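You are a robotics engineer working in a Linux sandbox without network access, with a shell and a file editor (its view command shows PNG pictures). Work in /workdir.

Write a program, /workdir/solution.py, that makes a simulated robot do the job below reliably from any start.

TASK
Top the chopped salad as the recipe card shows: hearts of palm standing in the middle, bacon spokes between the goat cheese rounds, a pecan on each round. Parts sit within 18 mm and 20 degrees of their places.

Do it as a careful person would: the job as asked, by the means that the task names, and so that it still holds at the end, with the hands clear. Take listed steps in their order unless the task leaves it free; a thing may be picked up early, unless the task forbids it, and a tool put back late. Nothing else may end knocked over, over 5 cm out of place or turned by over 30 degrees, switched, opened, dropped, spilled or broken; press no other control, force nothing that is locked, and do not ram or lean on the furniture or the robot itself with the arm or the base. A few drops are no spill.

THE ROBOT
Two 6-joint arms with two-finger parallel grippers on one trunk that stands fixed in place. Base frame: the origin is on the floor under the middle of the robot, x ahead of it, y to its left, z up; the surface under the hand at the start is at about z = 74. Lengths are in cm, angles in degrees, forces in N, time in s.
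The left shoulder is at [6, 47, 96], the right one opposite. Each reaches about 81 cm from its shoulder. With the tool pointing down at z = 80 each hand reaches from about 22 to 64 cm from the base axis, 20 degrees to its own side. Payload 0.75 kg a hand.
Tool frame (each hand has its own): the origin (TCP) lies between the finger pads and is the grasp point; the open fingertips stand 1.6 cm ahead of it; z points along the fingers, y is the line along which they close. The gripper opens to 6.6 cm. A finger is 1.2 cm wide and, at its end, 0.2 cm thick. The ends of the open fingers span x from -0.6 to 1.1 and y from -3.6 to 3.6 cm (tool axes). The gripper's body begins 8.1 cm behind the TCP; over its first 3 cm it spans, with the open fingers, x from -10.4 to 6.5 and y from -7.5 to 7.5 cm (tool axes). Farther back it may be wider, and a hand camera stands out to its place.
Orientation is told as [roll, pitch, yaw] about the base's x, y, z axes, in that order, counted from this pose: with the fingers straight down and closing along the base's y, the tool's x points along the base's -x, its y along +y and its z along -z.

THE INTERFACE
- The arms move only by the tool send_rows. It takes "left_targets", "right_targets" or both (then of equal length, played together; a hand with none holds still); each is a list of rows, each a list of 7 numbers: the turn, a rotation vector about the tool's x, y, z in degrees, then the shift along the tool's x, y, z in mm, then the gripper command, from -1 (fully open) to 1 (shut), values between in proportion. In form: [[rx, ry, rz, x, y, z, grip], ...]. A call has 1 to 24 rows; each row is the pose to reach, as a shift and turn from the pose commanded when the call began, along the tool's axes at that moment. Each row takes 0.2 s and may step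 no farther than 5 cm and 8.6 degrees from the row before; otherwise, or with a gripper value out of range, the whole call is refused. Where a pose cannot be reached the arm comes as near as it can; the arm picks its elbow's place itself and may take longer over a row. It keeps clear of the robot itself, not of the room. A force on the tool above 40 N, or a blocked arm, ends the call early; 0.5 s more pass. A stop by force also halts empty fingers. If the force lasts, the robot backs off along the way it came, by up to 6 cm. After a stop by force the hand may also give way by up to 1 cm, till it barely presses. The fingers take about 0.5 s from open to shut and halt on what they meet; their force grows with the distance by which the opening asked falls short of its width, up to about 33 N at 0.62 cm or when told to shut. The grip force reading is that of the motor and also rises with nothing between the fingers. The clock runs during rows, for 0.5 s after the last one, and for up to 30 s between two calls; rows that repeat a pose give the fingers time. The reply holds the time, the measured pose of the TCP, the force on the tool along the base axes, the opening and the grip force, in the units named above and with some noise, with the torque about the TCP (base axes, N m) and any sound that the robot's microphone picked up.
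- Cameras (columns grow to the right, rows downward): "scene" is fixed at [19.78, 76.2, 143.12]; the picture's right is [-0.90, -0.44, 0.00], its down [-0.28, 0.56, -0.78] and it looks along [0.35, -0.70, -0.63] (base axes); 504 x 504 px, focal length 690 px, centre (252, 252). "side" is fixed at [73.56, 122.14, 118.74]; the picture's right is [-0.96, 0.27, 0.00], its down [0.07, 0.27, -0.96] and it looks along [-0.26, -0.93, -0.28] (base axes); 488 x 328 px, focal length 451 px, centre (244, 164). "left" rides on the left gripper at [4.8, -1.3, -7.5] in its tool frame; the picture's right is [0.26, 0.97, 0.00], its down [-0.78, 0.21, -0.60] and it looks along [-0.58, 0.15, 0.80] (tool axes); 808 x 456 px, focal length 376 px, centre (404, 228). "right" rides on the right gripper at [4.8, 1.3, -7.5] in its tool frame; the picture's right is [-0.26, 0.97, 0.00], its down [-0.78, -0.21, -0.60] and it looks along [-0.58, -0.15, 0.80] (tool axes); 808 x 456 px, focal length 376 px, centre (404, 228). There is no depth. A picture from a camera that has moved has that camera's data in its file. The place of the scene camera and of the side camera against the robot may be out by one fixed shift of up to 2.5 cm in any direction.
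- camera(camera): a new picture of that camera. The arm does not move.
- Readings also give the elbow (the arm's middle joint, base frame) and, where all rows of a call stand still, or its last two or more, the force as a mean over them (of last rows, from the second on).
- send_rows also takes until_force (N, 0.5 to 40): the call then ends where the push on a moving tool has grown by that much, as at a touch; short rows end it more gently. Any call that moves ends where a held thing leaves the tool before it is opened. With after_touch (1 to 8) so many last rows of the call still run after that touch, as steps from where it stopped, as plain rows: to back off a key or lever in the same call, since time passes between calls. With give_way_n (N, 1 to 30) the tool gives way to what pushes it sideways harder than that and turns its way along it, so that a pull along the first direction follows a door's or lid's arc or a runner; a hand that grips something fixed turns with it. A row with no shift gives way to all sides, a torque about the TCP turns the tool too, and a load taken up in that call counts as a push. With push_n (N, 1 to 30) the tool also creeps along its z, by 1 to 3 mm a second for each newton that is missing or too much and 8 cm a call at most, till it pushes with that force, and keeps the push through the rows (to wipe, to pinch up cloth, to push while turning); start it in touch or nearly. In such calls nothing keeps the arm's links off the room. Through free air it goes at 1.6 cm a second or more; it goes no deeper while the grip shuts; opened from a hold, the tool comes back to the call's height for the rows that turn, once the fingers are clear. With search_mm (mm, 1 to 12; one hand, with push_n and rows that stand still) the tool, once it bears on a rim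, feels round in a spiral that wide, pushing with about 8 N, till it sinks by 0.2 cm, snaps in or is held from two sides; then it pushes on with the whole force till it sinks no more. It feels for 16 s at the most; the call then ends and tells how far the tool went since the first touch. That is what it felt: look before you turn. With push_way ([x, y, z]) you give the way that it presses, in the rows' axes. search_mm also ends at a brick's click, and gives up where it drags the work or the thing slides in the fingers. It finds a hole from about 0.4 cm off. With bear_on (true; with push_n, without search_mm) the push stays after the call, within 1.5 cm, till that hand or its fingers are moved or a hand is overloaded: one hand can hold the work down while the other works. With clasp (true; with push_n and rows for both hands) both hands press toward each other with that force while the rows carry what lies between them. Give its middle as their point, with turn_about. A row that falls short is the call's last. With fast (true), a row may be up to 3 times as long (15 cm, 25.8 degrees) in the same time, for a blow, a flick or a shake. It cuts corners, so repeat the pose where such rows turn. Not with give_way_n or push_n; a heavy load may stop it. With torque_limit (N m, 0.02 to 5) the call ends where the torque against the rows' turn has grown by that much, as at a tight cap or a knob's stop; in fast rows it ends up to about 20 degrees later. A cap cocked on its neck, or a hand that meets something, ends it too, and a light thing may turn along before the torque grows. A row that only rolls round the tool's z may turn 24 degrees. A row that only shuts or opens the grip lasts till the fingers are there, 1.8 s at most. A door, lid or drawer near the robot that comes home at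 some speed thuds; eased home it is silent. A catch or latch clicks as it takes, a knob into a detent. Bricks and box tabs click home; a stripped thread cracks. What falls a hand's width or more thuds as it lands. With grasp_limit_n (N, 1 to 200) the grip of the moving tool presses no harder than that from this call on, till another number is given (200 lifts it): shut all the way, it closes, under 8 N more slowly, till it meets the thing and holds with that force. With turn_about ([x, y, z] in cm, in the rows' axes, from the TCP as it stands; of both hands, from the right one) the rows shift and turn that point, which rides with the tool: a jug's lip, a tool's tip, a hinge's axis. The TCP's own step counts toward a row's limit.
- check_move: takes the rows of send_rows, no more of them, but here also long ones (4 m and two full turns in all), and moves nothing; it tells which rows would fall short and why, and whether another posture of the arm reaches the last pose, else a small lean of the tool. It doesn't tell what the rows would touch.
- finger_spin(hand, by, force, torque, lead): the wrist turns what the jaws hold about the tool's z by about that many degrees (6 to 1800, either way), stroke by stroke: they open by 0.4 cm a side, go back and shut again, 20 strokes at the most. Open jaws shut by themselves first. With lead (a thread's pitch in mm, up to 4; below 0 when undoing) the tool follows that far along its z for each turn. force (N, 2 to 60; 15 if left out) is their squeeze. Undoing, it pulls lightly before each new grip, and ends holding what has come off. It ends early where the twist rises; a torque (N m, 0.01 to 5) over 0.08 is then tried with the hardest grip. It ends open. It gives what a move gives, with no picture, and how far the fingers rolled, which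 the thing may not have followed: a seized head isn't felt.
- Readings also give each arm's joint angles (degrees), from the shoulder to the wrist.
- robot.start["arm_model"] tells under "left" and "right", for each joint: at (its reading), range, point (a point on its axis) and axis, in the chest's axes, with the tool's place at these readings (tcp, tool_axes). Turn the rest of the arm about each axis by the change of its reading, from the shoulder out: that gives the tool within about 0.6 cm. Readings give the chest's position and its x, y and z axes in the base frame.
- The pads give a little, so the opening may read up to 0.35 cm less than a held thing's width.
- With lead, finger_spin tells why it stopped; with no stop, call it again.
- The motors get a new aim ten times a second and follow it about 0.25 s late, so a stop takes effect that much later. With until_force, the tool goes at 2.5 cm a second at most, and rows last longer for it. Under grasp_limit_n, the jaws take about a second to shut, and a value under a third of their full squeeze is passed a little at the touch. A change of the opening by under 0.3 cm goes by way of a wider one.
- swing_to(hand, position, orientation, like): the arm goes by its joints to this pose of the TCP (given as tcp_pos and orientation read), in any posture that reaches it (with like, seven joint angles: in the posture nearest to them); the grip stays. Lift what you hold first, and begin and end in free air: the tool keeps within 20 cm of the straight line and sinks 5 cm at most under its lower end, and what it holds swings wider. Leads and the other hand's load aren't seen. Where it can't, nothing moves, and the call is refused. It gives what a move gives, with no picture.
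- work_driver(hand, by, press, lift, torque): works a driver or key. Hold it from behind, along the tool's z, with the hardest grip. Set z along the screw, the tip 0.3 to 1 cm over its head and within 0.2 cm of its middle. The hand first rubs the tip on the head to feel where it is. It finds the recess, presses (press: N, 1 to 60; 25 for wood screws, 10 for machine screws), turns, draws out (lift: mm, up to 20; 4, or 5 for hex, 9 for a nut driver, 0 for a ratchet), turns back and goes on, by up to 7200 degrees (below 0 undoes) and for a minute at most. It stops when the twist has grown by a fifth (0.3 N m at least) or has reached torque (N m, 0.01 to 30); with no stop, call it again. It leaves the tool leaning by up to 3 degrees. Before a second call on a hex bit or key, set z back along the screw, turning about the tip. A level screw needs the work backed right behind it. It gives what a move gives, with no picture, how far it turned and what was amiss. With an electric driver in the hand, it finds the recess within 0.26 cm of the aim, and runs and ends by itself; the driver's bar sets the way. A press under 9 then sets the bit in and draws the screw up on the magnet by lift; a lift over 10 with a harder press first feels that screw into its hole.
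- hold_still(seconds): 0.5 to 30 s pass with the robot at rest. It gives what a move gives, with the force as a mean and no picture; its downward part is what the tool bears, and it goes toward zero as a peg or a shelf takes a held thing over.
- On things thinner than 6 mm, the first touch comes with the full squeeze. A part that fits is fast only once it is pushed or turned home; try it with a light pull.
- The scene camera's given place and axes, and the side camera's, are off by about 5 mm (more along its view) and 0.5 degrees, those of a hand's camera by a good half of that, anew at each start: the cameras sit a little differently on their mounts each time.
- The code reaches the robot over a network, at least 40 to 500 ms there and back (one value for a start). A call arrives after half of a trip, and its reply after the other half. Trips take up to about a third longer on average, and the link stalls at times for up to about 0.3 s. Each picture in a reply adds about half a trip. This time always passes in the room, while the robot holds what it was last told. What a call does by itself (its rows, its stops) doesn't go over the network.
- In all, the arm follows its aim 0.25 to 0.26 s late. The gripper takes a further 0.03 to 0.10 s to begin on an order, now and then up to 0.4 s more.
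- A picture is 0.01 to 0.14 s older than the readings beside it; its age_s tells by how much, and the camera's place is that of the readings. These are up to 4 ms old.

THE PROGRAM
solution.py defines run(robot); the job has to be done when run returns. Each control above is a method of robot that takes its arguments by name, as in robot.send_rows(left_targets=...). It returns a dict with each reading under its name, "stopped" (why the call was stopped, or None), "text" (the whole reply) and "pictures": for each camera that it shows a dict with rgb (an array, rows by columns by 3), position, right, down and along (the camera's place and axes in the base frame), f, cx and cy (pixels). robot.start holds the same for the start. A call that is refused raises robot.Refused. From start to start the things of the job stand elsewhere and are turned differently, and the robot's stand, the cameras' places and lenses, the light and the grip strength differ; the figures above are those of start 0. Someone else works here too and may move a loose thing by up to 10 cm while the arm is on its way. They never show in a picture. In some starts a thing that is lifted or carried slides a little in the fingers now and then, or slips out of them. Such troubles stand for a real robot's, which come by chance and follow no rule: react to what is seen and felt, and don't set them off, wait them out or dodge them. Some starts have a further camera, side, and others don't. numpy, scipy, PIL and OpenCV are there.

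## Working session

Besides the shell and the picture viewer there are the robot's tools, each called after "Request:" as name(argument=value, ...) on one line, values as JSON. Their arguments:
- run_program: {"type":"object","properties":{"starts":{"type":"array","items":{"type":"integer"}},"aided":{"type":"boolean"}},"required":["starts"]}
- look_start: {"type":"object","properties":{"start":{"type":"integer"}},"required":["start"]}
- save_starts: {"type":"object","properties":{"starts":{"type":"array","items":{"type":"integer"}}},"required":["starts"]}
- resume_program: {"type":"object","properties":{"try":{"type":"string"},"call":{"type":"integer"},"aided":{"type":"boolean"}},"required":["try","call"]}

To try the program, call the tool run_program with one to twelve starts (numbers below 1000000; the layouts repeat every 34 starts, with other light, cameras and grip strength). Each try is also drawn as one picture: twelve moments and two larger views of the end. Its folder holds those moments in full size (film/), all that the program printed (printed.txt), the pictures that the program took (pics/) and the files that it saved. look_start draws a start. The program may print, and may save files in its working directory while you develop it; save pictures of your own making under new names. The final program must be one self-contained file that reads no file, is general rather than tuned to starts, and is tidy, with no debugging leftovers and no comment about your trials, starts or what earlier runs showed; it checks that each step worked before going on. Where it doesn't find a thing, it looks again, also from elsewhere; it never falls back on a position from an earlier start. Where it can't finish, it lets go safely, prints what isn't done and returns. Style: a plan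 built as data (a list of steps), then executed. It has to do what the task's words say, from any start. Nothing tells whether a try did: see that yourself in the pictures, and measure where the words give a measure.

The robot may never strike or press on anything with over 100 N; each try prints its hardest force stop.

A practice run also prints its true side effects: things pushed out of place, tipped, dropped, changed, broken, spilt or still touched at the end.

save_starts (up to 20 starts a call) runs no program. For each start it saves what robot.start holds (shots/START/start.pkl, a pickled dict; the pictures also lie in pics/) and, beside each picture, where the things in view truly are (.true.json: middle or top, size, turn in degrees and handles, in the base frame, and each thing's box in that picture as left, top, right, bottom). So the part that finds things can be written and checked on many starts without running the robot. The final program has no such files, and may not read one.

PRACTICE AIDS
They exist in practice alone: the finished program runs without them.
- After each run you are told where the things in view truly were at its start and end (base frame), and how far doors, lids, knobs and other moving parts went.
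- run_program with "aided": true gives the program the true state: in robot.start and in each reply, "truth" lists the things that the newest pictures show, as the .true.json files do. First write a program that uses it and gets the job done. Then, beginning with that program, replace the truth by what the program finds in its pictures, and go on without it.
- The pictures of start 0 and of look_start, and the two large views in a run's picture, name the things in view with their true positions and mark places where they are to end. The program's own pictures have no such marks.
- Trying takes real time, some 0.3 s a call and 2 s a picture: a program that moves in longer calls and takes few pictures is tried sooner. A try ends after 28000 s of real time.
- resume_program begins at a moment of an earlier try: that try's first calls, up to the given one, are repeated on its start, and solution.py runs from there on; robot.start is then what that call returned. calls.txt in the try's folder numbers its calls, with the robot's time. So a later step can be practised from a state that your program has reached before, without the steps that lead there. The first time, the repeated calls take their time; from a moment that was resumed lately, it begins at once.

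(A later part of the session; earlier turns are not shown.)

```bash
cd /workdir && ls runs/013_start5; cat runs/013_start5/printed.txt | cut -c1-200; grep -v "search \[3, 3, 3, 3\]" runs/013_start5/trace.txt | cut -c1-190
```

```text
calls.txt
film
film.png
log.pkl
pics
printed.txt
solution.py
trace.txt
Not finished: the parts would not stay in their places. Not in place: 3 x goat cheese round, 3 x pecan
   0.0 SURVEY
  71.5 cal 0.054 [ 0.87  0.   -0.16 -4.32 -2.02  8.24 -0.49 -0.13  0.12  0.11 -0.09 -0.07] [-1.26 -0.15  0.15  1.53  1.09  5.95 -0.13  0.21  0.11 -0.17  0.04  0.21]
  71.5   search [3, 3, 0, 0]
  71.5 plate [58.4 -5.1 76.8] -2 
       g[49.55 31.3  75.78] t0 y-30 q0.84
       g[48.34 24.21 75.9 ] t0 y-29 q0.83
       g[47.13 17.12 75.92] t0 y-33 q0.81
       h[58.22 35.85 75.29] t0 y-37 q0.69
       h[64.48 31.87 75.29] t0 y-41 q0.68
       h[35.41 21.34 76.43] t0 y-26 q0.68
       b[ 63.68 -24.19  74.64] t0 y67 q0.98
       b[37.21  0.53 74.37] t0 y-11 q0.95
       b[ 54.81 -53.09  74.41] t0 y31 q0.91
       p[ 41.53 -42.41  75.37] t0 y0 q0.99
       p[ 43.48 -33.2   75.42] t0 y103 q0.99
       p[ 42.02 -23.44  75.28] t40 y92 q0.99
  71.5 PICK call 45 right cost 2.5 h[35.41 21.34 76.43] t0 y-26 q0.68 => h[60.5  -5.17 78.1 ] t0 y-1 q0.00
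 107.6   confirm h[35.37 21.23 76.45] t0 y-28 q0.64  TRUE[34.9 21.9 76.3] t0 y-144
 112.5   ease [35.64 21.71 76.02] lean52 slack 1.6 short [-0.01  0.1   0.01] calls 3 aim-pose [0.41 0.43 0.56] F [-2.7, -10.6, 3.0]
 114.7   picked True w 2.27
 119.5   hold  w 2.28 shift [ 0.3  -0.01  0.04] turn [-1.35  0.54 -0.66]
 124.7   ease [60.88 -4.58 78.04] lean53 slack 6.3 short [-0.03 -0.08 -0.07] calls 4 aim-pose [ 0.1  -0.2  -0.25] F [1.4, 1.9, 0.8]
 129.5   confirm h[60.75 -4.93 78.18] t0 y2 q0.46  TRUE[60.6 -4.1 78.1] t0 y-149
 129.5   placed h[60.75 -4.93 78.18] t0 y2 q0.46 err [0.26 0.24 0.08]  TRUE[60.6 -4.1 78.1] t0 y-149
 129.5 PICK call 63 left cost 1.7 h[64.48 31.87 75.29] t0 y-41 q0.68 => h[57.41 -3.25 78.1 ] t0 y117 q0.00
 138.5   confirm h[64.51 31.88 75.34] t0 y-42 q0.74  TRUE[63.9 32.7 75.3] t0 y-59
 144.4   ease [64.98 32.03 74.84] lean45 slack 11.0 short [-0.08 -0.06  0.02] calls 4 aim-pose [ 0.42 -0.1   0.19] F [-4.7, 1.7, 1.9]
 146.8   picked True w 2.3
 152.6   hold  w 2.3 shift [ 0.1   0.02 -0.23] turn [ 0.05 10.09 -1.36]
 161.7    !call 80 stopped in row 2 (left hand): 's line, as far along as the tool got [3.1, -3.7, -0.7] w 2.3 []
 163.7   ease [58.19 -3.51 77.75] lean55 slack 2.1 short [ 0.05  0.25 -0.1 ] calls 7 aim-pose [ 0.09  0.51 -0.21] F [5.3, -7.3, 1.4]
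 168.4   confirm None  TRUE[57.4 -2.8 78.1] t0 y-95
 168.4 AGAIN h[57.41 -3.25 78.1 ] t0 y117 q0.00 [57.41 -3.25 78.1 ]
 183.3   -> h[57.87 -3.85 77.97] t0 y-15 q0.62  TRUE[57.4 -2.8 78.1] t0 y-95
 183.3   placed h[57.41 -3.25 78.1 ] t0 y117 q0.00 err [0. 0. 0.]  TRUE[57.4 -2.8 78.1] t0 y-95
 183.3 PICK call 93 left cost 3.3 h[58.22 35.85 75.29] t0 y-37 q0.69 => h[33.   9.  75.3] t0 y0 q0.00
 189.3   confirm h[58.15 35.86 75.29] t0 y-34 q0.71  TRUE[57.6 36.6 75.3] t0 y-80
 193.9   ease [58.15 35.86 74.59] lean0 slack 7.0 short [-0.    0.07  0.03] calls 3 aim-pose [-0.34  0.37 -0.75] F [0.1, 0.6, 1.1]
 196.0   picked True w 2.29
 201.0   hold  w 2.29 shift [ 0.42 -0.05 -0.02] turn [ -7.85 -15.98   2.89]
 208.7   ease [32.83  8.89 74.59] lean17 slack 9.0 short [-0.05  0.02  0.03] calls 4 aim-pose [-0.34  0.21 -0.83] F [0.0, -0.5, 2.1]
 213.1   confirm h[33.13  9.49 75.3 ] t0 y0 q0.90  TRUE[32.8 10.1 75.3] t0 y-57
 213.1   placed h[33.13  9.49 75.3 ] t0 y0 q0.90 err [0.13 0.49 0.  ]  TRUE[32.8 10.1 75.3] t0 y-57
 213.1 PICK call 111 right cost 0.7 h[33.13  9.49 75.3 ] t0 y0 q0.90 => h[57.29 -6.88 78.1 ] t0 y-122 q0.00
 223.8   confirm None  TRUE[32.8 10.1 75.3] t0 y-57
 223.8 AGAIN h[33.13  9.49 75.3 ] t0 y0 q0.90 [33.13  9.49 75.3 ]
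 240.6   -> h[33.16  9.57 75.34] t0 y-22 q0.76  TRUE[32.8 10.1 75.3] t0 y-57
 240.6   picked False w 6.58
 240.6 PICK call 122 right cost 0.7 h[33.16  9.57 75.34] t0 y-22 q0.76 => h[57.29 -6.88 78.1 ] t0 y-122 q0.00
 252.4   confirm None  TRUE[32.8 10.1 75.3] t0 y-57
 252.4 AGAIN h[33.16  9.57 75.34] t0 y-22 q0.76 [33.16  9.57 75.34]
 269.2   -> h[33.15  9.57 75.35] t0 y-44 q0.75  TRUE[32.8 10.1 75.3] t0 y-57
 269.2   picked False w 6.58
 269.2 PICK call 133 right cost 0.7 h[33.15  9.57 75.35] t0 y-44 q0.75 => h[57.29 -6.88 78.1 ] t0 y-122 q0.00
 280.9   confirm None  TRUE[32.8 10.1 75.3] t0 y-57
 280.9 AGAIN h[33.15  9.57 75.35] t0 y-44 q0.75 [33.15  9.57 75.35]
 297.7   -> h[33.17  9.56 75.36] t0 y-44 q0.76  TRUE[32.8 10.1 75.3] t0 y-57
 297.7   picked False w 6.58
 297.7 PICK call 144 right cost 0.7 h[33.17  9.56 75.36] t0 y-44 q0.76 => h[57.29 -6.88 78.1 ] t0 y-122 q0.00
 309.6   confirm None  TRUE[32.8 10.1 75.3] t0 y-57
 309.6 AGAIN h[33.17  9.56 75.36] t0 y-44 q0.76 [33.17  9.56 75.36]
 326.5   -> h[33.15  9.55 75.34] t0 y-25 q0.76  TRUE[32.8 10.1 75.3] t0 y-57
 326.5   picked False w 6.58
 326.5 PICK call 155 right cost 0.7 h[33.15  9.55 75.34] t0 y-25 q0.76 => h[57.29 -6.88 78.1 ] t0 y-122 q0.00
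 338.7   confirm None  TRUE[32.8 10.1 75.3] t0 y-57
 338.7 AGAIN h[33.15  9.55 75.34] t0 y-25 q0.76 [33.15  9.55 75.34]
 355.6   -> h[33.15  9.58 75.42] t0 y-46 q0.77  TRUE[32.8 10.1 75.3] t0 y-57
 355.6   picked False w 6.58
 355.6 PICK call 166 right cost 0.7 h[33.15  9.58 75.42] t0 y-46 q0.77 => h[57.29 -6.88 78.1 ] t0 y-122 q0.00
 367.6   confirm None  TRUE[32.8 10.1 75.3] t0 y-57
 367.6 AGAIN h[33.15  9.58 75.42] t0 y-46 q0.77 [33.15  9.58 75.42]
 384.5   -> h[33.15  9.56 75.34] t0 y-36 q0.76  TRUE[32.8 10.1 75.3] t0 y-57
 384.5   picked False w 6.58
 384.5 PICK call 177 right cost 0.7 h[33.15  9.56 75.34] t0 y-36 q0.76 => h[57.29 -6.88 78.1 ] t0 y-122 q0.00
 396.7   confirm None  TRUE[32.8 10.1 75.3] t0 y-57
 396.7 AGAIN h[33.15  9.56 75.34] t0 y-36 q0.76 [33.15  9.56 75.34]
 413.5   -> h[33.17  9.56 75.32] t0 y-46 q0.76  TRUE[32.8 10.1 75.3] t0 y-57
 413.5   picked False w 6.58
 413.5 PICK call 188 right cost 0.7 h[33.17  9.56 75.32] t0 y-46 q0.76 => h[57.29 -6.88 78.1 ] t0 y-122 q0.00
 425.3   confirm None  TRUE[32.8 10.1 75.3] t0 y-57
 425.3 AGAIN h[33.17  9.56 75.32] t0 y-46 q0.76 [33.17  9.56 75.32]
 442.1   -> h[33.16  9.55 75.37] t0 y-20 q0.76  TRUE[32.8 10.1 75.3] t0 y-57
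 442.1   picked False w 6.58
 442.1 PICK call 199 right cost 0.7 h[33.16  9.55 75.37] t0 y-20 q0.76 => h[57.29 -6.88 78.1 ] t0 y-122 q0.00
 453.9   confirm None  TRUE[32.8 10.1 75.3] t0 y-57
 453.9 AGAIN h[33.16  9.55 75.37] t0 y-20 q0.76 [33.16  9.55 75.37]
 470.6   -> h[33.16  9.57 75.32] t0 y-21 q0.76  TRUE[32.8 10.1 75.3] t0 y-57
 470.6   picked False w 6.58
 470.6 PICK call 210 right cost 0.7 h[33.16  9.57 75.32] t0 y-21 q0.76 => h[57.29 -6.88 78.1 ] t0 y-122 q0.00
 482.4   confirm h[33.05  9.78 75.21] t0 y-22 q0.42  TRUE[32.8 10.1 75.3] t0 y-57
 489.9   ease [33.01 10.04 74.56] lean22 slack 3.8 short [-0.01 -0.09  0.06] calls 6 aim-pose [0.59 0.3  0.74] F [1.3, 3.4, -0.2]
 492.1   picked True w 2.29
 496.7   hold  w 2.29 shift [-0.31 -0.11  0.12] turn [ 2.9  -5.1   0.09]
 501.3   ease [57.58 -6.4  77.84] lean27 slack 3.2 short [-0.01  0.01 -0.1 ] calls 3 aim-pose [ 0.45 -0.25  0.2 ] F [-0.1, 0.4, 2.1]
 505.6   confirm h[57.38 -6.72 78.09] t0 y-122 q0.91  TRUE[57.3 -6.  78.1] t0 y-87
 505.6   placed h[57.38 -6.72 78.09] t0 y-122 q0.91 err [ 0.09  0.16 -0.01]  TRUE[57.3 -6.  78.1] t0 y-87
 505.6 REVIEW
 517.4 h[60.76 -4.8  77.92] t0 y-21 q0.59 ; h[57.54 -3.57 78.02] t0 y-10 q0.66 ; h[57.43 -6.76 77.94] t0 y-26 q0.63
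 517.4 PICK call 237 right cost 2.5 b[ 63.68 -24.19  74.64] t0 y67 q0.98 => b[61.95  0.58 77.3 ] t0 y58 q0.00
 523.6   confirm b[ 63.63 -24.56  74.71] t0 y66 q0.99  TRUE[ 63.9 -23.3  74.5] t0 y67
 527.7   ease [ 63.63 -24.56  74.71] lean45 slack 7.3 short [-0.03  0.08 -0.06] calls 3 aim-pose [ 0.61 -0.01  0.37] F [-7.1, -2.0, 2.6]
 529.8   picked True w 2.12
 534.2   hold  w 2.12 shift [-0.27 -0.01  0.15] turn [ 1.38 -3.18 -2.15]
 536.9    !call 248 stopped in row 3 (right hand): 's line, as far along as the tool got [3.3, 2.5, -1.3] w 2.12 []
 538.0    !call 249 stopped in row 3 (right hand): 's line, as far along as the tool got [-3.8, -3.0, -0.1] w 2.12 []
 538.0   ease [61.78  0.33 77.67] lean42 slack 0.6 short [ 0.21  0.28 -0.21] calls 3 aim-pose [0. 0. 0.] F [-3.8, -3.0, -0.1]
 542.6   confirm b[62.19  0.73 77.29] t0 y58 q0.75  TRUE[61.8  1.3 77.3] t0 y58
 542.6   placed b[62.19  0.73 77.29] t0 y58 q0.75 err [ 0.24  0.15 -0.01]  TRUE[61.8  1.3 77.3] t0 y58
 542.6 PICK call 253 right cost 3.6 b[37.21  0.53 74.37] t0 y-11 q0.95 => b[ 61.55 -11.02  77.3 ] t0 y-61 q0.00
 555.7   confirm b[37.06  0.7  74.37] t0 y-12 q0.99  TRUE[36.9  1.2 74.5] t0 y-13
 561.1    !call 260 stopped in row 2 (right hand): 's line, as far along as the tool got [1.4, 2.0, 2.0] w 3.94 []
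 561.1   ease [37.06  0.7  74.12] lean0 slack 2.9 short [-0.09  0.02  0.1 ] calls 4 aim-pose [0. 0. 0.] F [1.4, 2.0, 2.0]
 563.3   picked True w 2.11
 568.1   hold  w 2.11 shift [ 0.19 -0.03  0.03] turn [ 0.2  -3.29  1.24]
 575.5   ease [ 61.76 -11.1   77.73] lean21 slack 1.5 short [-0.03 -0.02 -0.01] calls 6 aim-pose [ 0.39 -0.36 -0.06] F [-4.2, -3.6, 0.0]
 580.1   confirm b[ 61.66 -11.16  77.27] t0 y-59 q0.95  TRUE[ 61.6 -10.4  77.3] t0 y-59
 580.1   placed b[ 61.66 -11.16  77.27] t0 y-59 q0.95 err [ 0.11 -0.15 -0.03]  TRUE[ 61.6 -10.4  77.3] t0 y-59
 580.1 PICK call 274 right cost 0.9 b[ 54.81 -53.09  74.41] t0 y31 q0.91 => b[51.7  -4.87 77.3 ] t0 y178 q0.00
 585.9   confirm b[ 54.88 -53.06  74.27] t0 y29 q0.98  TRUE[ 55.3 -52.3  74.5] t0 y32
 593.0   ease [ 54.83 -53.1   74.31] lean22 slack 4.2 short [-0.14  0.02 -0.03] calls 6 aim-pose [-0.04 -0.69  0.68] F [9.7, 0.9, 1.6]
 595.6   picked True w 2.14
 604.1   hold  w 2.14 shift [-0.06 -0.04 -0.03] turn [0.38 1.53 0.12]
 608.8   ease [51.73 -4.83 77.19] lean24 slack 3.6 short [-0.07 -0.08  0.1 ] calls 3 aim-pose [-0.1  -0.41 -0.78] F [1.0, 1.7, 3.0]
 613.4   confirm b[51.73 -4.82 77.26] t0 y177 q0.99  TRUE[51.7 -4.2 77.3] t0 y178
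 613.4   placed b[51.73 -4.82 77.26] t0 y177 q0.99 err [ 0.03  0.05 -0.04]  TRUE[51.7 -4.2 77.3] t0 y178
 613.4 REVIEW
 626.2 h[60.8  -4.78 77.92] t0 y-19 q0.60 ; b[62.17  0.55 77.14] t0 y58 q0.89 ; b[ 61.69 -11.1   77.23] t0 y-56 q0.92 ; b[51.73 -4.87 77.1 ] t0 y178 q0.91 ; h[57.54 -3.55 78.05] t0 y-17 q0.6
 626.2 PICK call 301 left cost 4.7 g[48.34 24.21 75.9 ] t0 y-29 q0.83 => g[33.   9.  74.8] t0 y0 q0.00
 638.4   confirm g[48.37 24.2  75.88] t0 y-29 q0.89  TRUE[47.8 24.8 75.8] t0 y-14
 646.8   ease [48.37 24.2  75.23] lean0 slack 11.5 short [ 0.06 -0.01  0.19] calls 7 aim-pose [-0.15  0.73  0.01] F [5.0, -3.9, 0.1]
 649.2   picked True w 3.68
 653.5   hold  w 3.68 shift [-0.04  0.01  0.11] turn [ -2.75 -25.38   2.31]
 662.0   ease [32.73  8.95 74.47] lean25 slack 8.2 short [0.11 0.19 0.07] calls 7 aim-pose [ 0.57  1.02 -0.75] F [-1.4, -2.0, 7.7]
 666.3   confirm g[33.01  8.87 74.69] t0 y-3 q0.43  TRUE[32.6  9.5 74.8] t0 y-10
 666.3   placed g[33.01  8.87 74.69] t0 y-3 q0.43 err [ 0.01 -0.13 -0.11]  TRUE[32.6  9.5 74.8] t0 y-10
 666.3 PICK call 327 right cost 2.3 g[33.01  8.87 74.69] t0 y-3 q0.43 => g[65.1  -5.33 77.6 ] t0 y-1 q0.00
 674.6    !call 329 None [-1.1, -6.7, 3.3] w 6.59 ["right hand out of reach, approached as far as the arm can: row 18 (row 18: the arm would meet the robot's body"]
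 674.6   confirm g[32.79  9.12 74.66] t0 y-1 q0.53  TRUE[32.6  9.5 74.8] t0 y-10
 676.2    !call 331 None [-1.0, -6.9, 3.8] w 5.64 ["right hand out of reach, approached as far as the arm can: row 1 (row 1: the arm would meet the robot's body; "]
 677.2    !call 332 None [-1.1, -6.8, 2.6] w 5.64 ["right hand out of reach, approached as far as the arm can: row 1 (row 1: the arm would meet the robot's body; "]
 678.0    !call 333 None [-1.5, -5.6, 4.1] w 5.64 ["right hand out of reach, approached as far as the arm can: row 1 (row 1: the arm would meet the robot's body; "]
 678.0   ease [33.08  9.18 74.47] lean45 slack 5.4 short [ 5.61  1.45 -6.32] calls 3 aim-pose [0. 0. 0.] F [-1.5, -5.6, 4.1]
 681.2 AGAIN g[32.79  9.12 74.66] t0 y-1 q0.53 [32.79  9.12 74.66]
 697.8   -> g[32.93  9.   74.64] t0 y-26 q0.55  TRUE[32.6  9.5 74.8] t0 y-10
 697.8   picked False w 5.64
 697.8 PICK call 342 right cost 2.4 g[32.93  9.   74.64] t0 y-26 q0.55 => g[65.1  -5.33 77.6 ] t0 y-1 q0.00
 711.1    !call 345 None [-1.1, -9.2, 3.9] w 6.61 ["right hand out of reach, approached as far as the arm can: row 18 (row 18: the arm would meet the robot's body"]
 711.1   confirm g[32.83  9.12 74.64] t0 y-25 q0.54  TRUE[32.6  9.5 74.8] t0 y-10
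 712.2    !call 347 None [-2.0, -8.5, 2.8] w 5.62 ["right hand out of reach, approached as far as the arm can: row 1 (row 1: the arm would meet the robot's body; "]
 713.0    !call 348 None [-1.6, -7.6, 5.1] w 5.62 ["right hand out of reach, approached as far as the arm can: row 1 (row 1: the arm would meet the robot's body; "]
 713.8    !call 349 None [-1.0, -6.9, 3.9] w 5.62 ["right hand out of reach, approached as far as the arm can: row 1 (row 1: the arm would meet the robot's body; "]
 713.8   ease [33.13  9.14 74.47] lean45 slack 3.4 short [ 5.94  0.23 -6.2 ] calls 3 aim-pose [0. 0. 0.] F [-1.0, -6.9, 3.9]
 717.0 AGAIN g[32.83  9.12 74.64] t0 y-25 q0.54 [32.83  9.12 74.64]
 733.6   -> g[32.93  8.99 74.65] t0 y-25 q0.53  TRUE[32.6  9.5 74.8] t0 y-10
 733.6   picked False w 5.62
 733.6 PICK call 358 right cost 2.4 g[32.93  8.99 74.65] t0 y-25 q0.53 => g[65.1  -5.33 77.6 ] t0 y-1 q0.00
 746.6    !call 361 None [-0.8, -6.2, 4.1] w 6.61 ["right hand out of reach, approached as far as the arm can: row 18 (row 18: the arm would meet the robot's body"]
 746.6   confirm g[32.83  9.17 74.64] t0 y-22 q0.54  TRUE[32.6  9.5 74.8] t0 y-10
 747.7    !call 363 None [-1.3, -10.0, 4.5] w 5.61 ["right hand out of reach, approached as far as the arm can: row 1 (row 1: the arm would meet the robot's body; "]
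 748.5    !call 364 None [-2.3, -9.4, 4.8] w 5.61 ["right hand out of reach, approached as far as the arm can: row 1 (row 1: the arm would meet the robot's body; "]
 749.3    !call 365 None [-1.5, -8.6, 4.0] w 5.61 ["right hand out of reach, approached as far as the arm can: row 1 (row 1: the arm would meet the robot's body; "]
 749.3   ease [33.13  9.21 74.47] lean45 slack 4.0 short [ 6.18  0.6  -6.26] calls 3 aim-pose [0. 0. 0.] F [-1.5, -8.6, 4.0]
 752.4 AGAIN g[32.83  9.17 74.64] t0 y-22 q0.54 [32.83  9.17 74.64]
 769.1   -> g[32.93  9.01 74.63] t0 y-13 q0.54  TRUE[32.6  9.5 74.8] t0 y-10
 769.1   picked False w 5.61
 769.1 PICK call 374 right cost 2.4 g[32.93  9.01 74.63] t0 y-13 q0.54 => g[65.1  -5.33 77.6 ] t0 y-1 q0.00
 783.2    !call 377 None [-0.8, -8.8, 4.8] w 6.58 ["right hand out of reach, approached as far as the arm can: row 18 (row 18: the arm would meet the robot's body"]
 783.2   confirm g[32.89  9.13 74.64] t0 y-12 q0.55  TRUE[32.6  9.5 74.8] t0 y-10
 784.4    !call 379 None [-0.6, -7.4, 4.0] w 5.58 ["right hand out of reach, approached as far as the arm can: row 1 (row 1: the arm would meet the robot's body; "]
 785.2    !call 380 None [-1.7, -7.0, 4.7] w 5.58 ["right hand out of reach, approached as far as the arm can: row 1 (row 1: the arm would meet the robot's body; "]
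 786.0    !call 381 None [-1.3, -6.5, 4.1] w 5.58 ["right hand out of reach, approached as far as the arm can: row 1 (row 1: the arm would meet the robot's body; "]
< truncated lines 181-245 >
...[32.94  9.   74.65] t0 y-25 q0.54 => g[65.1  -5.33 77.6 ] t0 y-1 q0.00
1038.6    !call 489 None [-1.4, -8.0, 5.2] w 6.61 ["right hand out of reach, approached as far as the arm can: row 18 (row 18: the arm would meet the robot's body"]
1038.6   confirm g[32.82  9.19 74.66] t0 y-22 q0.54  TRUE[32.6  9.5 74.8] t0 y-10
1039.7    !call 491 None [-1.0, -8.0, 3.5] w 5.61 ["right hand out of reach, approached as far as the arm can: row 1 (row 1: the arm would meet the robot's body; "]
1040.5    !call 492 None [-0.7, -8.0, 4.7] w 5.61 ["right hand out of reach, approached as far as the arm can: row 1 (row 1: the arm would meet the robot's body; "]
1041.2    !call 493 None [-1.1, -7.5, 4.0] w 5.61 ["right hand out of reach, approached as far as the arm can: row 1 (row 1: the arm would meet the robot's body; "]
1041.2   ease [33.11  9.23 74.47] lean45 slack 4.1 short [ 6.2   0.77 -6.23] calls 3 aim-pose [0. 0. 0.] F [-1.1, -7.5, 4.0]
1044.4 AGAIN g[32.82  9.19 74.66] t0 y-22 q0.54 [32.82  9.19 74.66]
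1061.1   -> g[32.92  9.   74.64] t0 y-8 q0.53  TRUE[32.6  9.5 74.8] t0 y-10
1061.1   picked False w 5.61
1061.1 PICK call 502 right cost 2.4 g[32.92  9.   74.64] t0 y-8 q0.53 => g[65.1  -5.33 77.6 ] t0 y-1 q0.00
1074.9    !call 505 None [-1.7, -8.1, 4.5] w 6.6 ["right hand out of reach, approached as far as the arm can: row 18 (row 18: the arm would meet the robot's body"]
1074.9   confirm g[32.79  9.15 74.64] t0 y-8 q0.53  TRUE[32.6  9.5 74.8] t0 y-10
1076.0    !call 507 None [-0.7, -7.8, 3.7] w 5.57 ["right hand out of reach, approached as far as the arm can: row 1 (row 1: the arm would meet the robot's body; "]
1076.8    !call 508 None [-1.3, -7.0, 4.3] w 5.57 ["right hand out of reach, approached as far as the arm can: row 1 (row 1: the arm would meet the robot's body; "]
1077.5    !call 509 None [-1.2, -6.4, 4.2] w 5.57 ["right hand out of reach, approached as far as the arm can: row 1 (row 1: the arm would meet the robot's body; "]
1077.5   ease [33.09  9.18 74.47] lean45 slack 3.9 short [ 5.78  0.74 -6.23] calls 3 aim-pose [0. 0. 0.] F [-1.2, -6.4, 4.2]
1080.7 AGAIN g[32.79  9.15 74.64] t0 y-8 q0.53 [32.79  9.15 74.64]
1097.4   -> g[32.92  8.99 74.67] t0 y-26 q0.54  TRUE[32.6  9.5 74.8] t0 y-10
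1097.4   picked False w 5.57
1097.4 PICK call 518 right cost 2.3 g[32.92  8.99 74.67] t0 y-26 q0.54 => g[65.1  -5.33 77.6 ] t0 y-1 q0.00
1111.4    !call 521 None [-0.5, -5.5, 4.3] w 6.59 ["right hand out of reach, approached as far as the arm can: row 18 (row 18: the arm would meet the robot's body"]
1111.4   confirm g[32.78  9.18 74.65] t0 y-24 q0.53  TRUE[32.6  9.5 74.8] t0 y-10
1112.4    !call 523 None [-1.6, -9.4, 3.9] w 5.59 ["right hand out of reach, approached as far as the arm can: row 1 (row 1: the arm would meet the robot's body; "]
1113.2    !call 524 None [-0.6, -8.3, 3.7] w 5.59 ["right hand out of reach, approached as far as the arm can: row 1 (row 1: the arm would meet the robot's body; "]
1114.0    !call 525 None [-0.5, -7.8, 3.6] w 5.59 ["right hand out of reach, approached as far as the arm can: row 1 (row 1: the arm would meet the robot's body; "]
1114.0   ease [33.07  9.21 74.47] lean45 slack 3.5 short [ 6.39  0.48 -6.19] calls 3 aim-pose [0. 0. 0.] F [-0.5, -7.8, 3.6]
1117.2 AGAIN g[32.78  9.18 74.65] t0 y-24 q0.53 [32.78  9.18 74.65]
1133.9   -> g[32.93  8.99 74.66] t0 y-32 q0.53  TRUE[32.6  9.5 74.8] t0 y-10
1133.9   picked False w 5.59
1133.9 PICK call 534 right cost 2.4 g[32.93  8.99 74.66] t0 y-32 q0.53 => g[65.1  -5.33 77.6 ] t0 y-1 q0.00
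1147.7    !call 537 None [-1.3, -5.4, 2.8] w 6.57 ["right hand out of reach, approached as far as the arm can: row 18 (row 18: the arm would meet the robot's body"]
1147.7   confirm g[32.77  9.19 74.66] t0 y-28 q0.53  TRUE[32.6  9.5 74.8] t0 y-10
1149.3    !call 539 None [-1.0, -8.0, 3.7] w 5.6 ["right hand out of reach, approached as far as the arm can: row 1 (row 1: the arm would meet the robot's body; "]
1150.1    !call 540 None [-0.9, -7.0, 3.2] w 5.6 ["right hand out of reach, approached as far as the arm can: row 1 (row 1: the arm would meet the robot's body; "]
1150.9    !call 541 None [-0.8, -7.0, 3.1] w 5.6 ["right hand out of reach, approached as far as the arm can: row 1 (row 1: the arm would meet the robot's body; "]
1150.9   ease [33.06  9.27 74.47] lean45 slack 6.1 short [ 5.89  1.4  -6.26] calls 3 aim-pose [0. 0. 0.] F [-0.8, -7.0, 3.1]
1154.1 AGAIN g[32.77  9.19 74.66] t0 y-28 q0.53 [32.77  9.19 74.66]
1170.8   -> g[32.91  9.01 74.63] t0 y-12 q0.54  TRUE[32.6  9.5 74.8] t0 y-10
1170.8   picked False w 5.6
1170.8 PICK call 550 right cost 2.4 g[32.91  9.01 74.63] t0 y-12 q0.54 => g[65.1  -5.33 77.6 ] t0 y-1 q0.00
1185.5    !call 553 None [-1.0, -7.4, 3.1] w 6.58 ["right hand out of reach, approached as far as the arm can: row 18 (row 18: the arm would meet the robot's body"]
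1185.5   confirm g[32.9   9.16 74.63] t0 y-11 q0.57  TRUE[32.6  9.5 74.8] t0 y-10
1186.7    !call 555 None [-1.2, -4.5, 3.3] w 5.56 ["right hand out of reach, approached as far as the arm can: row 1 (row 1: the arm would meet the robot's body; "]
1187.5    !call 556 None [-0.3, -4.4, 4.4] w 5.56 ["right hand out of reach, approached as far as the arm can: row 1 (row 1: the arm would meet the robot's body; "]
1188.3    !call 557 None [-0.6, -4.9, 3.8] w 5.56 ["right hand out of reach, approached as far as the arm can: row 1 (row 1: the arm would meet the robot's body; "]
1188.3   ease [33.19  9.17 74.47] lean45 slack 2.9 short [ 5.97  0.57 -6.2 ] calls 3 aim-pose [0. 0. 0.] F [-0.6, -4.9, 3.8]
1191.5 AGAIN g[32.9   9.16 74.63] t0 y-11 q0.57 [32.9   9.16 74.63]
1208.2   -> g[32.94  9.   74.64] t0 y-25 q0.54  TRUE[32.6  9.5 74.8] t0 y-10
1208.2   picked False w 5.56
1208.2 PICK call 566 right cost 2.4 g[32.94  9.   74.64] t0 y-25 q0.54 => g[65.1  -5.33 77.6 ] t0 y-1 q0.00
1222.0    !call 569 None [-0.5, -8.4, 5.4] w 6.59 ["right hand out of reach, approached as far as the arm can: row 18 (row 18: the arm would meet the robot's body"]
1222.0   confirm g[32.8   9.14 74.63] t0 y-24 q0.54  TRUE[32.6  9.5 74.8] t0 y-10
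1223.1    !call 571 None [-1.6, -7.6, 3.9] w 5.63 ["right hand out of reach, approached as far as the arm can: row 1 (row 1: the arm would meet the robot's body; "]
1223.9    !call 572 None [-1.1, -7.1, 4.2] w 5.63 ["right hand out of reach, approached as far as the arm can: row 1 (row 1: the arm would meet the robot's body; "]
1224.7    !call 573 None [0.0, -7.2, 4.4] w 5.63 ["right hand out of reach, approached as far as the arm can: row 1 (row 1: the arm would meet the robot's body; "]
1224.7   ease [33.09  9.17 74.47] lean45 slack 3.6 short [ 6.16  0.76 -6.27] calls 3 aim-pose [0. 0. 0.] F [0.0, -7.2, 4.4]
1227.9 AGAIN g[32.8   9.14 74.63] t0 y-24 q0.54 [32.8   9.14 74.63]
1244.6   -> g[32.92  9.   74.65] t0 y-8 q0.53  TRUE[32.6  9.5 74.8] t0 y-10
1244.6   picked False w 5.63
1244.6 PICK call 582 right cost 2.4 g[32.92  9.   74.65] t0 y-8 q0.53 => g[65.1  -5.33 77.6 ] t0 y-1 q0.00
1259.0    !call 585 None [-1.2, -7.6, 3.9] w 6.6 ["right hand out of reach, approached as far as the arm can: row 18 (row 18: the arm would meet the robot's body"]
1259.0   confirm g[32.79  9.14 74.64] t0 y-8 q0.53  TRUE[32.6  9.5 74.8] t0 y-10
1260.6    !call 587 None [-0.3, -5.8, 3.2] w 5.6 ["right hand out of reach, approached as far as the arm can: row 1 (row 1: the arm would meet the robot's body; "]
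1261.4    !call 588 None [-0.8, -7.8, 3.7] w 5.6 ["right hand out of reach, approached as far as the arm can: row 1 (row 1: the arm would meet the robot's body; "]
1262.2    !call 589 None [-0.7, -6.9, 3.1] w 5.6 ["right hand out of reach, approached as far as the arm can: row 1 (row 1: the arm would meet the robot's body; "]
1262.2   ease [33.09  9.18 74.47] lean45 slack 3.9 short [ 5.95  0.73 -6.22] calls 3 aim-pose [0. 0. 0.] F [-0.7, -6.9, 3.1]
1265.4 AGAIN g[32.79  9.14 74.64] t0 y-8 q0.53 [32.79  9.14 74.64]
1282.1   -> g[32.93  8.98 74.65] t0 y-26 q0.54  TRUE[32.6  9.5 74.8] t0 y-10
1282.1   picked False w 5.6
1282.1 PICK call 598 right cost 2.4 g[32.93  8.98 74.65] t0 y-26 q0.54 => g[65.1  -5.33 77.6 ] t0 y-1 q0.00
1296.4    !call 601 None [-0.3, -2.0, 3.8] w 6.6 ["right hand out of reach, approached as far as the arm can: row 18 (row 18: the arm would meet the robot's body"]
1296.4   confirm g[32.82  9.18 74.63] t0 y-25 q0.55  TRUE[32.6  9.5 74.8] t0 y-10
1297.6    !call 603 None [-0.8, -6.0, 3.5] w 5.61 ["right hand out of reach, approached as far as the arm can: row 1 (row 1: the arm would meet the robot's body; "]
1298.4    !call 604 None [-1.3, -5.8, 3.0] w 5.61 ["right hand out of reach, approached as far as the arm can: row 1 (row 1: the arm would meet the robot's body; "]
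1299.2    !call 605 None [-1.6, -4.9, 3.2] w 5.61 ["right hand out of reach, approached as far as the arm can: row 1 (row 1: the arm would meet the robot's body; "]
1299.2   ease [33.12  9.2  74.47] lean45 slack 3.4 short [ 6.15  0.55 -6.23] calls 3 aim-pose [0. 0. 0.] F [-1.6, -4.9, 3.2]
1302.3 AGAIN g[32.82  9.18 74.63] t0 y-25 q0.55 [32.82  9.18 74.63]
1319.0   -> g[32.94  9.   74.64] t0 y-25 q0.54  TRUE[32.6  9.5 74.8] t0 y-10
1319.0   picked False w 5.61
1319.0 PICK call 614 right cost 2.4 g[32.94  9.   74.64] t0 y-25 q0.54 => g[65.1  -5.33 77.6 ] t0 y-1 q0.00
1333.6    !call 617 None [-0.8, -4.6, 4.1] w 6.6 ["right hand out of reach, approached as far as the arm can: row 18 (row 18: the arm would meet the robot's body"]
1333.6   confirm g[32.8   9.14 74.63] t0 y-22 q0.53  TRUE[32.6  9.5 74.8] t0 y-10
1334.8    !call 619 None [-1.3, -8.8, 4.9] w 5.65 ["right hand out of reach, approached as far as the arm can: row 1 (row 1: the arm would meet the robot's body; "]
1335.6    !call 620 None [-1.7, -9.0, 4.6] w 5.65 ["right hand out of reach, approached as far as the arm can: row 1 (row 1: the arm would meet the robot's body; "]
1336.4    !call 621 None [-0.8, -9.0, 5.0] w 5.65 ["right hand out of reach, approached as far as the arm can: row 1 (row 1: the arm would meet the robot's body; "]
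1336.4   ease [33.09  9.18 74.47] lean45 slack 4.1 short [ 6.13  0.71 -6.22] calls 3 aim-pose [0. 0. 0.] F [-0.8, -9.0, 5.0]
1339.6 AGAIN g[32.8   9.14 74.63] t0 y-22 q0.53 [32.8   9.14 74.63]
1356.3   -> g[32.93  9.01 74.64] t0 y-26 q0.54  TRUE[32.6  9.5 74.8] t0 y-10
1356.3   picked False w 5.65
1356.3 PICK call 630 right cost 2.4 g[32.93  9.01 74.64] t0 y-26 q0.54 => g[65.1  -5.33 77.6 ] t0 y-1 q0.00
1370.7    !call 633 None [-1.5, -7.5, 5.4] w 6.6 ["right hand out of reach, approached as far as the arm can: row 18 (row 18: the arm would meet the robot's body"]
1370.7   confirm g[32.82  9.13 74.63] t0 y-26 q0.54  TRUE[32.6  9.5 74.8] t0 y-10
1371.9    !call 635 None [-1.5, -5.8, 4.8] w 5.6 ["right hand out of reach, approached as far as the arm can: row 1 (row 1: the arm would meet the robot's body; "]
1372.7    !call 636 None [-0.7, -5.0, 4.3] w 5.6 ["right hand out of reach, approached as far as the arm can: row 1 (row 1: the arm would meet the robot's body; "]
1373.5    !call 637 None [-0.6, -4.0, 3.6] w 5.6 ["right hand out of reach, approached as far as the arm can: row 1 (row 1: the arm would meet the robot's body; "]
1373.5   ease [33.11  9.15 74.47] lean45 slack 3.2 short [ 6.23  0.24 -6.18] calls 3 aim-pose [0. 0. 0.] F [-0.6, -4.0, 3.6]
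1376.6 AGAIN g[32.82  9.13 74.63] t0 y-26 q0.54 [32.82  9.13 74.63]
1393.3   -> g[32.94  9.01 74.63] t0 y-12 q0.54  TRUE[32.6  9.5 74.8] t0 y-10
1393.3   picked False w 5.6
1393.3 PICK call 646 right cost 2.4 g[32.94  9.01 74.63] t0 y-12 q0.54 => g[65.1  -5.33 77.6 ] t0 y-1 q0.00
1407.2    !call 649 None [-0.6, -6.5, 3.9] w 6.59 ["right hand out of reach, approached as far as the arm can: row 18 (row 18: the arm would meet the robot's body"]
1407.2   confirm g[32.81  9.14 74.63] t0 y-10 q0.57  TRUE[32.6  9.5 74.8] t0 y-10
1408.8    !call 651 None [-0.7, -9.3, 5.3] w 5.58 ["right hand out of reach, approached as far as the arm can: row 1 (row 1: the arm would meet the robot's body; "]
1409.6    !call 652 None [-1.9, -7.7, 4.9] w 5.58 ["right hand out of reach, approached as far as the arm can: row 1 (row 1: the arm would meet the robot's body; "]
1410.4    !call 653 None [-1.6, -7.9, 5.5] w 5.58 ["right hand out of reach, approached as far as the arm can: row 1 (row 1: the arm would meet the robot's body; "]
1410.4   ease [33.11  9.16 74.47] lean45 slack 3.3 short [ 6.13  0.69 -6.22] calls 3 aim-pose [0. 0. 0.] F [-1.6, -7.9, 5.5]
1413.5 AGAIN g[32.81  9.14 74.63] t0 y-10 q0.57 [32.81  9.14 74.63]
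1430.2   -> g[32.93  9.02 74.68] t0 y-39 q0.54  TRUE[32.6  9.5 74.8] t0 y-10
1430.2   picked False w 5.58
1430.2 PICK call 662 right cost 2.3 g[32.93  9.02 74.68] t0 y-39 q0.54 => g[65.1  -5.33 77.6 ] t0 y-1 q0.00
1444.5    !call 665 None [-0.5, -8.7, 4.3] w 6.62 ["right hand out of reach, approached as far as the arm can: row 18 (row 18: the arm would meet the robot's body"]
1444.5   confirm g[32.81  9.13 74.66] t0 y-36 q0.52  TRUE[32.6  9.5 74.8] t0 y-10
1446.1    !call 667 None [-0.5, -7.8, 4.0] w 5.59 ["right hand out of reach, approached as far as the arm can: row 1 (row 1: the arm would meet the robot's body; "]
1446.9    !call 668 None [-2.3, -7.7, 4.6] w 5.59 ["right hand out of reach, approached as far as the arm can: row 1 (row 1: the arm would meet the robot's body; "]
1447.7    !call 669 None [-1.7, -8.0, 3.8] w 5.59 ["right hand out of reach, approached as far as the arm can: row 1 (row 1: the arm would meet the robot's body; "]
1447.7   ease [33.11  9.17 74.47] lean45 slack 4.3 short [ 6.13  0.68 -6.21] calls 3 aim-pose [0. 0. 0.] F [-1.7, -8.0, 3.8]
1450.9 AGAIN g[32.81  9.13 74.66] t0 y-36 q0.52 [32.81  9.13 74.66]
1467.6   -> g[32.91  9.01 74.64] t0 y-14 q0.54  TRUE[32.6  9.5 74.8] t0 y-10
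1467.6   picked False w 5.59
1467.6 PICK call 678 right cost 2.4 g[32.91  9.01 74.64] t0 y-14 q0.54 => g[65.1  -5.33 77.6 ] t0 y-1 q0.00
1482.0    !call 681 None [-1.1, -7.2, 5.2] w 6.61 ["right hand out of reach, approached as far as the arm can: row 18 (row 18: the arm would meet the robot's body"]
1482.0   confirm g[32.81  9.12 74.64] t0 y-18 q0.53  TRUE[32.6  9.5 74.8] t0 y-10
1483.6    !call 683 None [-0.7, -3.5, 2.2] w 5.6 ["right hand out of reach, approached as far as the arm can: row 1 (row 1: the arm would meet the robot's body; "]
1484.4    !call 684 None [-1.3, -6.5, 3.5] w 5.6 ["right hand out of reach, approached as far as the arm can: row 1 (row 1: the arm would meet the robot's body; "]
1485.2    !call 685 None [-0.8, -6.7, 3.1] w 5.6 ["right hand out of reach, approached as far as the arm can: row 1 (row 1: the arm would meet the robot's body; "]
1485.2   ease [33.1   9.18 74.47] lean45 slack 5.0 short [ 5.56  2.1  -6.19] calls 3 aim-pose [0. 0. 0.] F [-0.8, -6.7, 3.1]
1488.4 AGAIN g[32.81  9.12 74.64] t0 y-18 q0.53 [32.81  9.12 74.64]
1504.9   -> g[32.93  9.02 74.66] t0 y-16 q0.55  TRUE[32.6  9.5 74.8] t0 y-10
1504.9   picked False w 5.6
1515.2 END cpu 144 pictures 181 calls 697
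```

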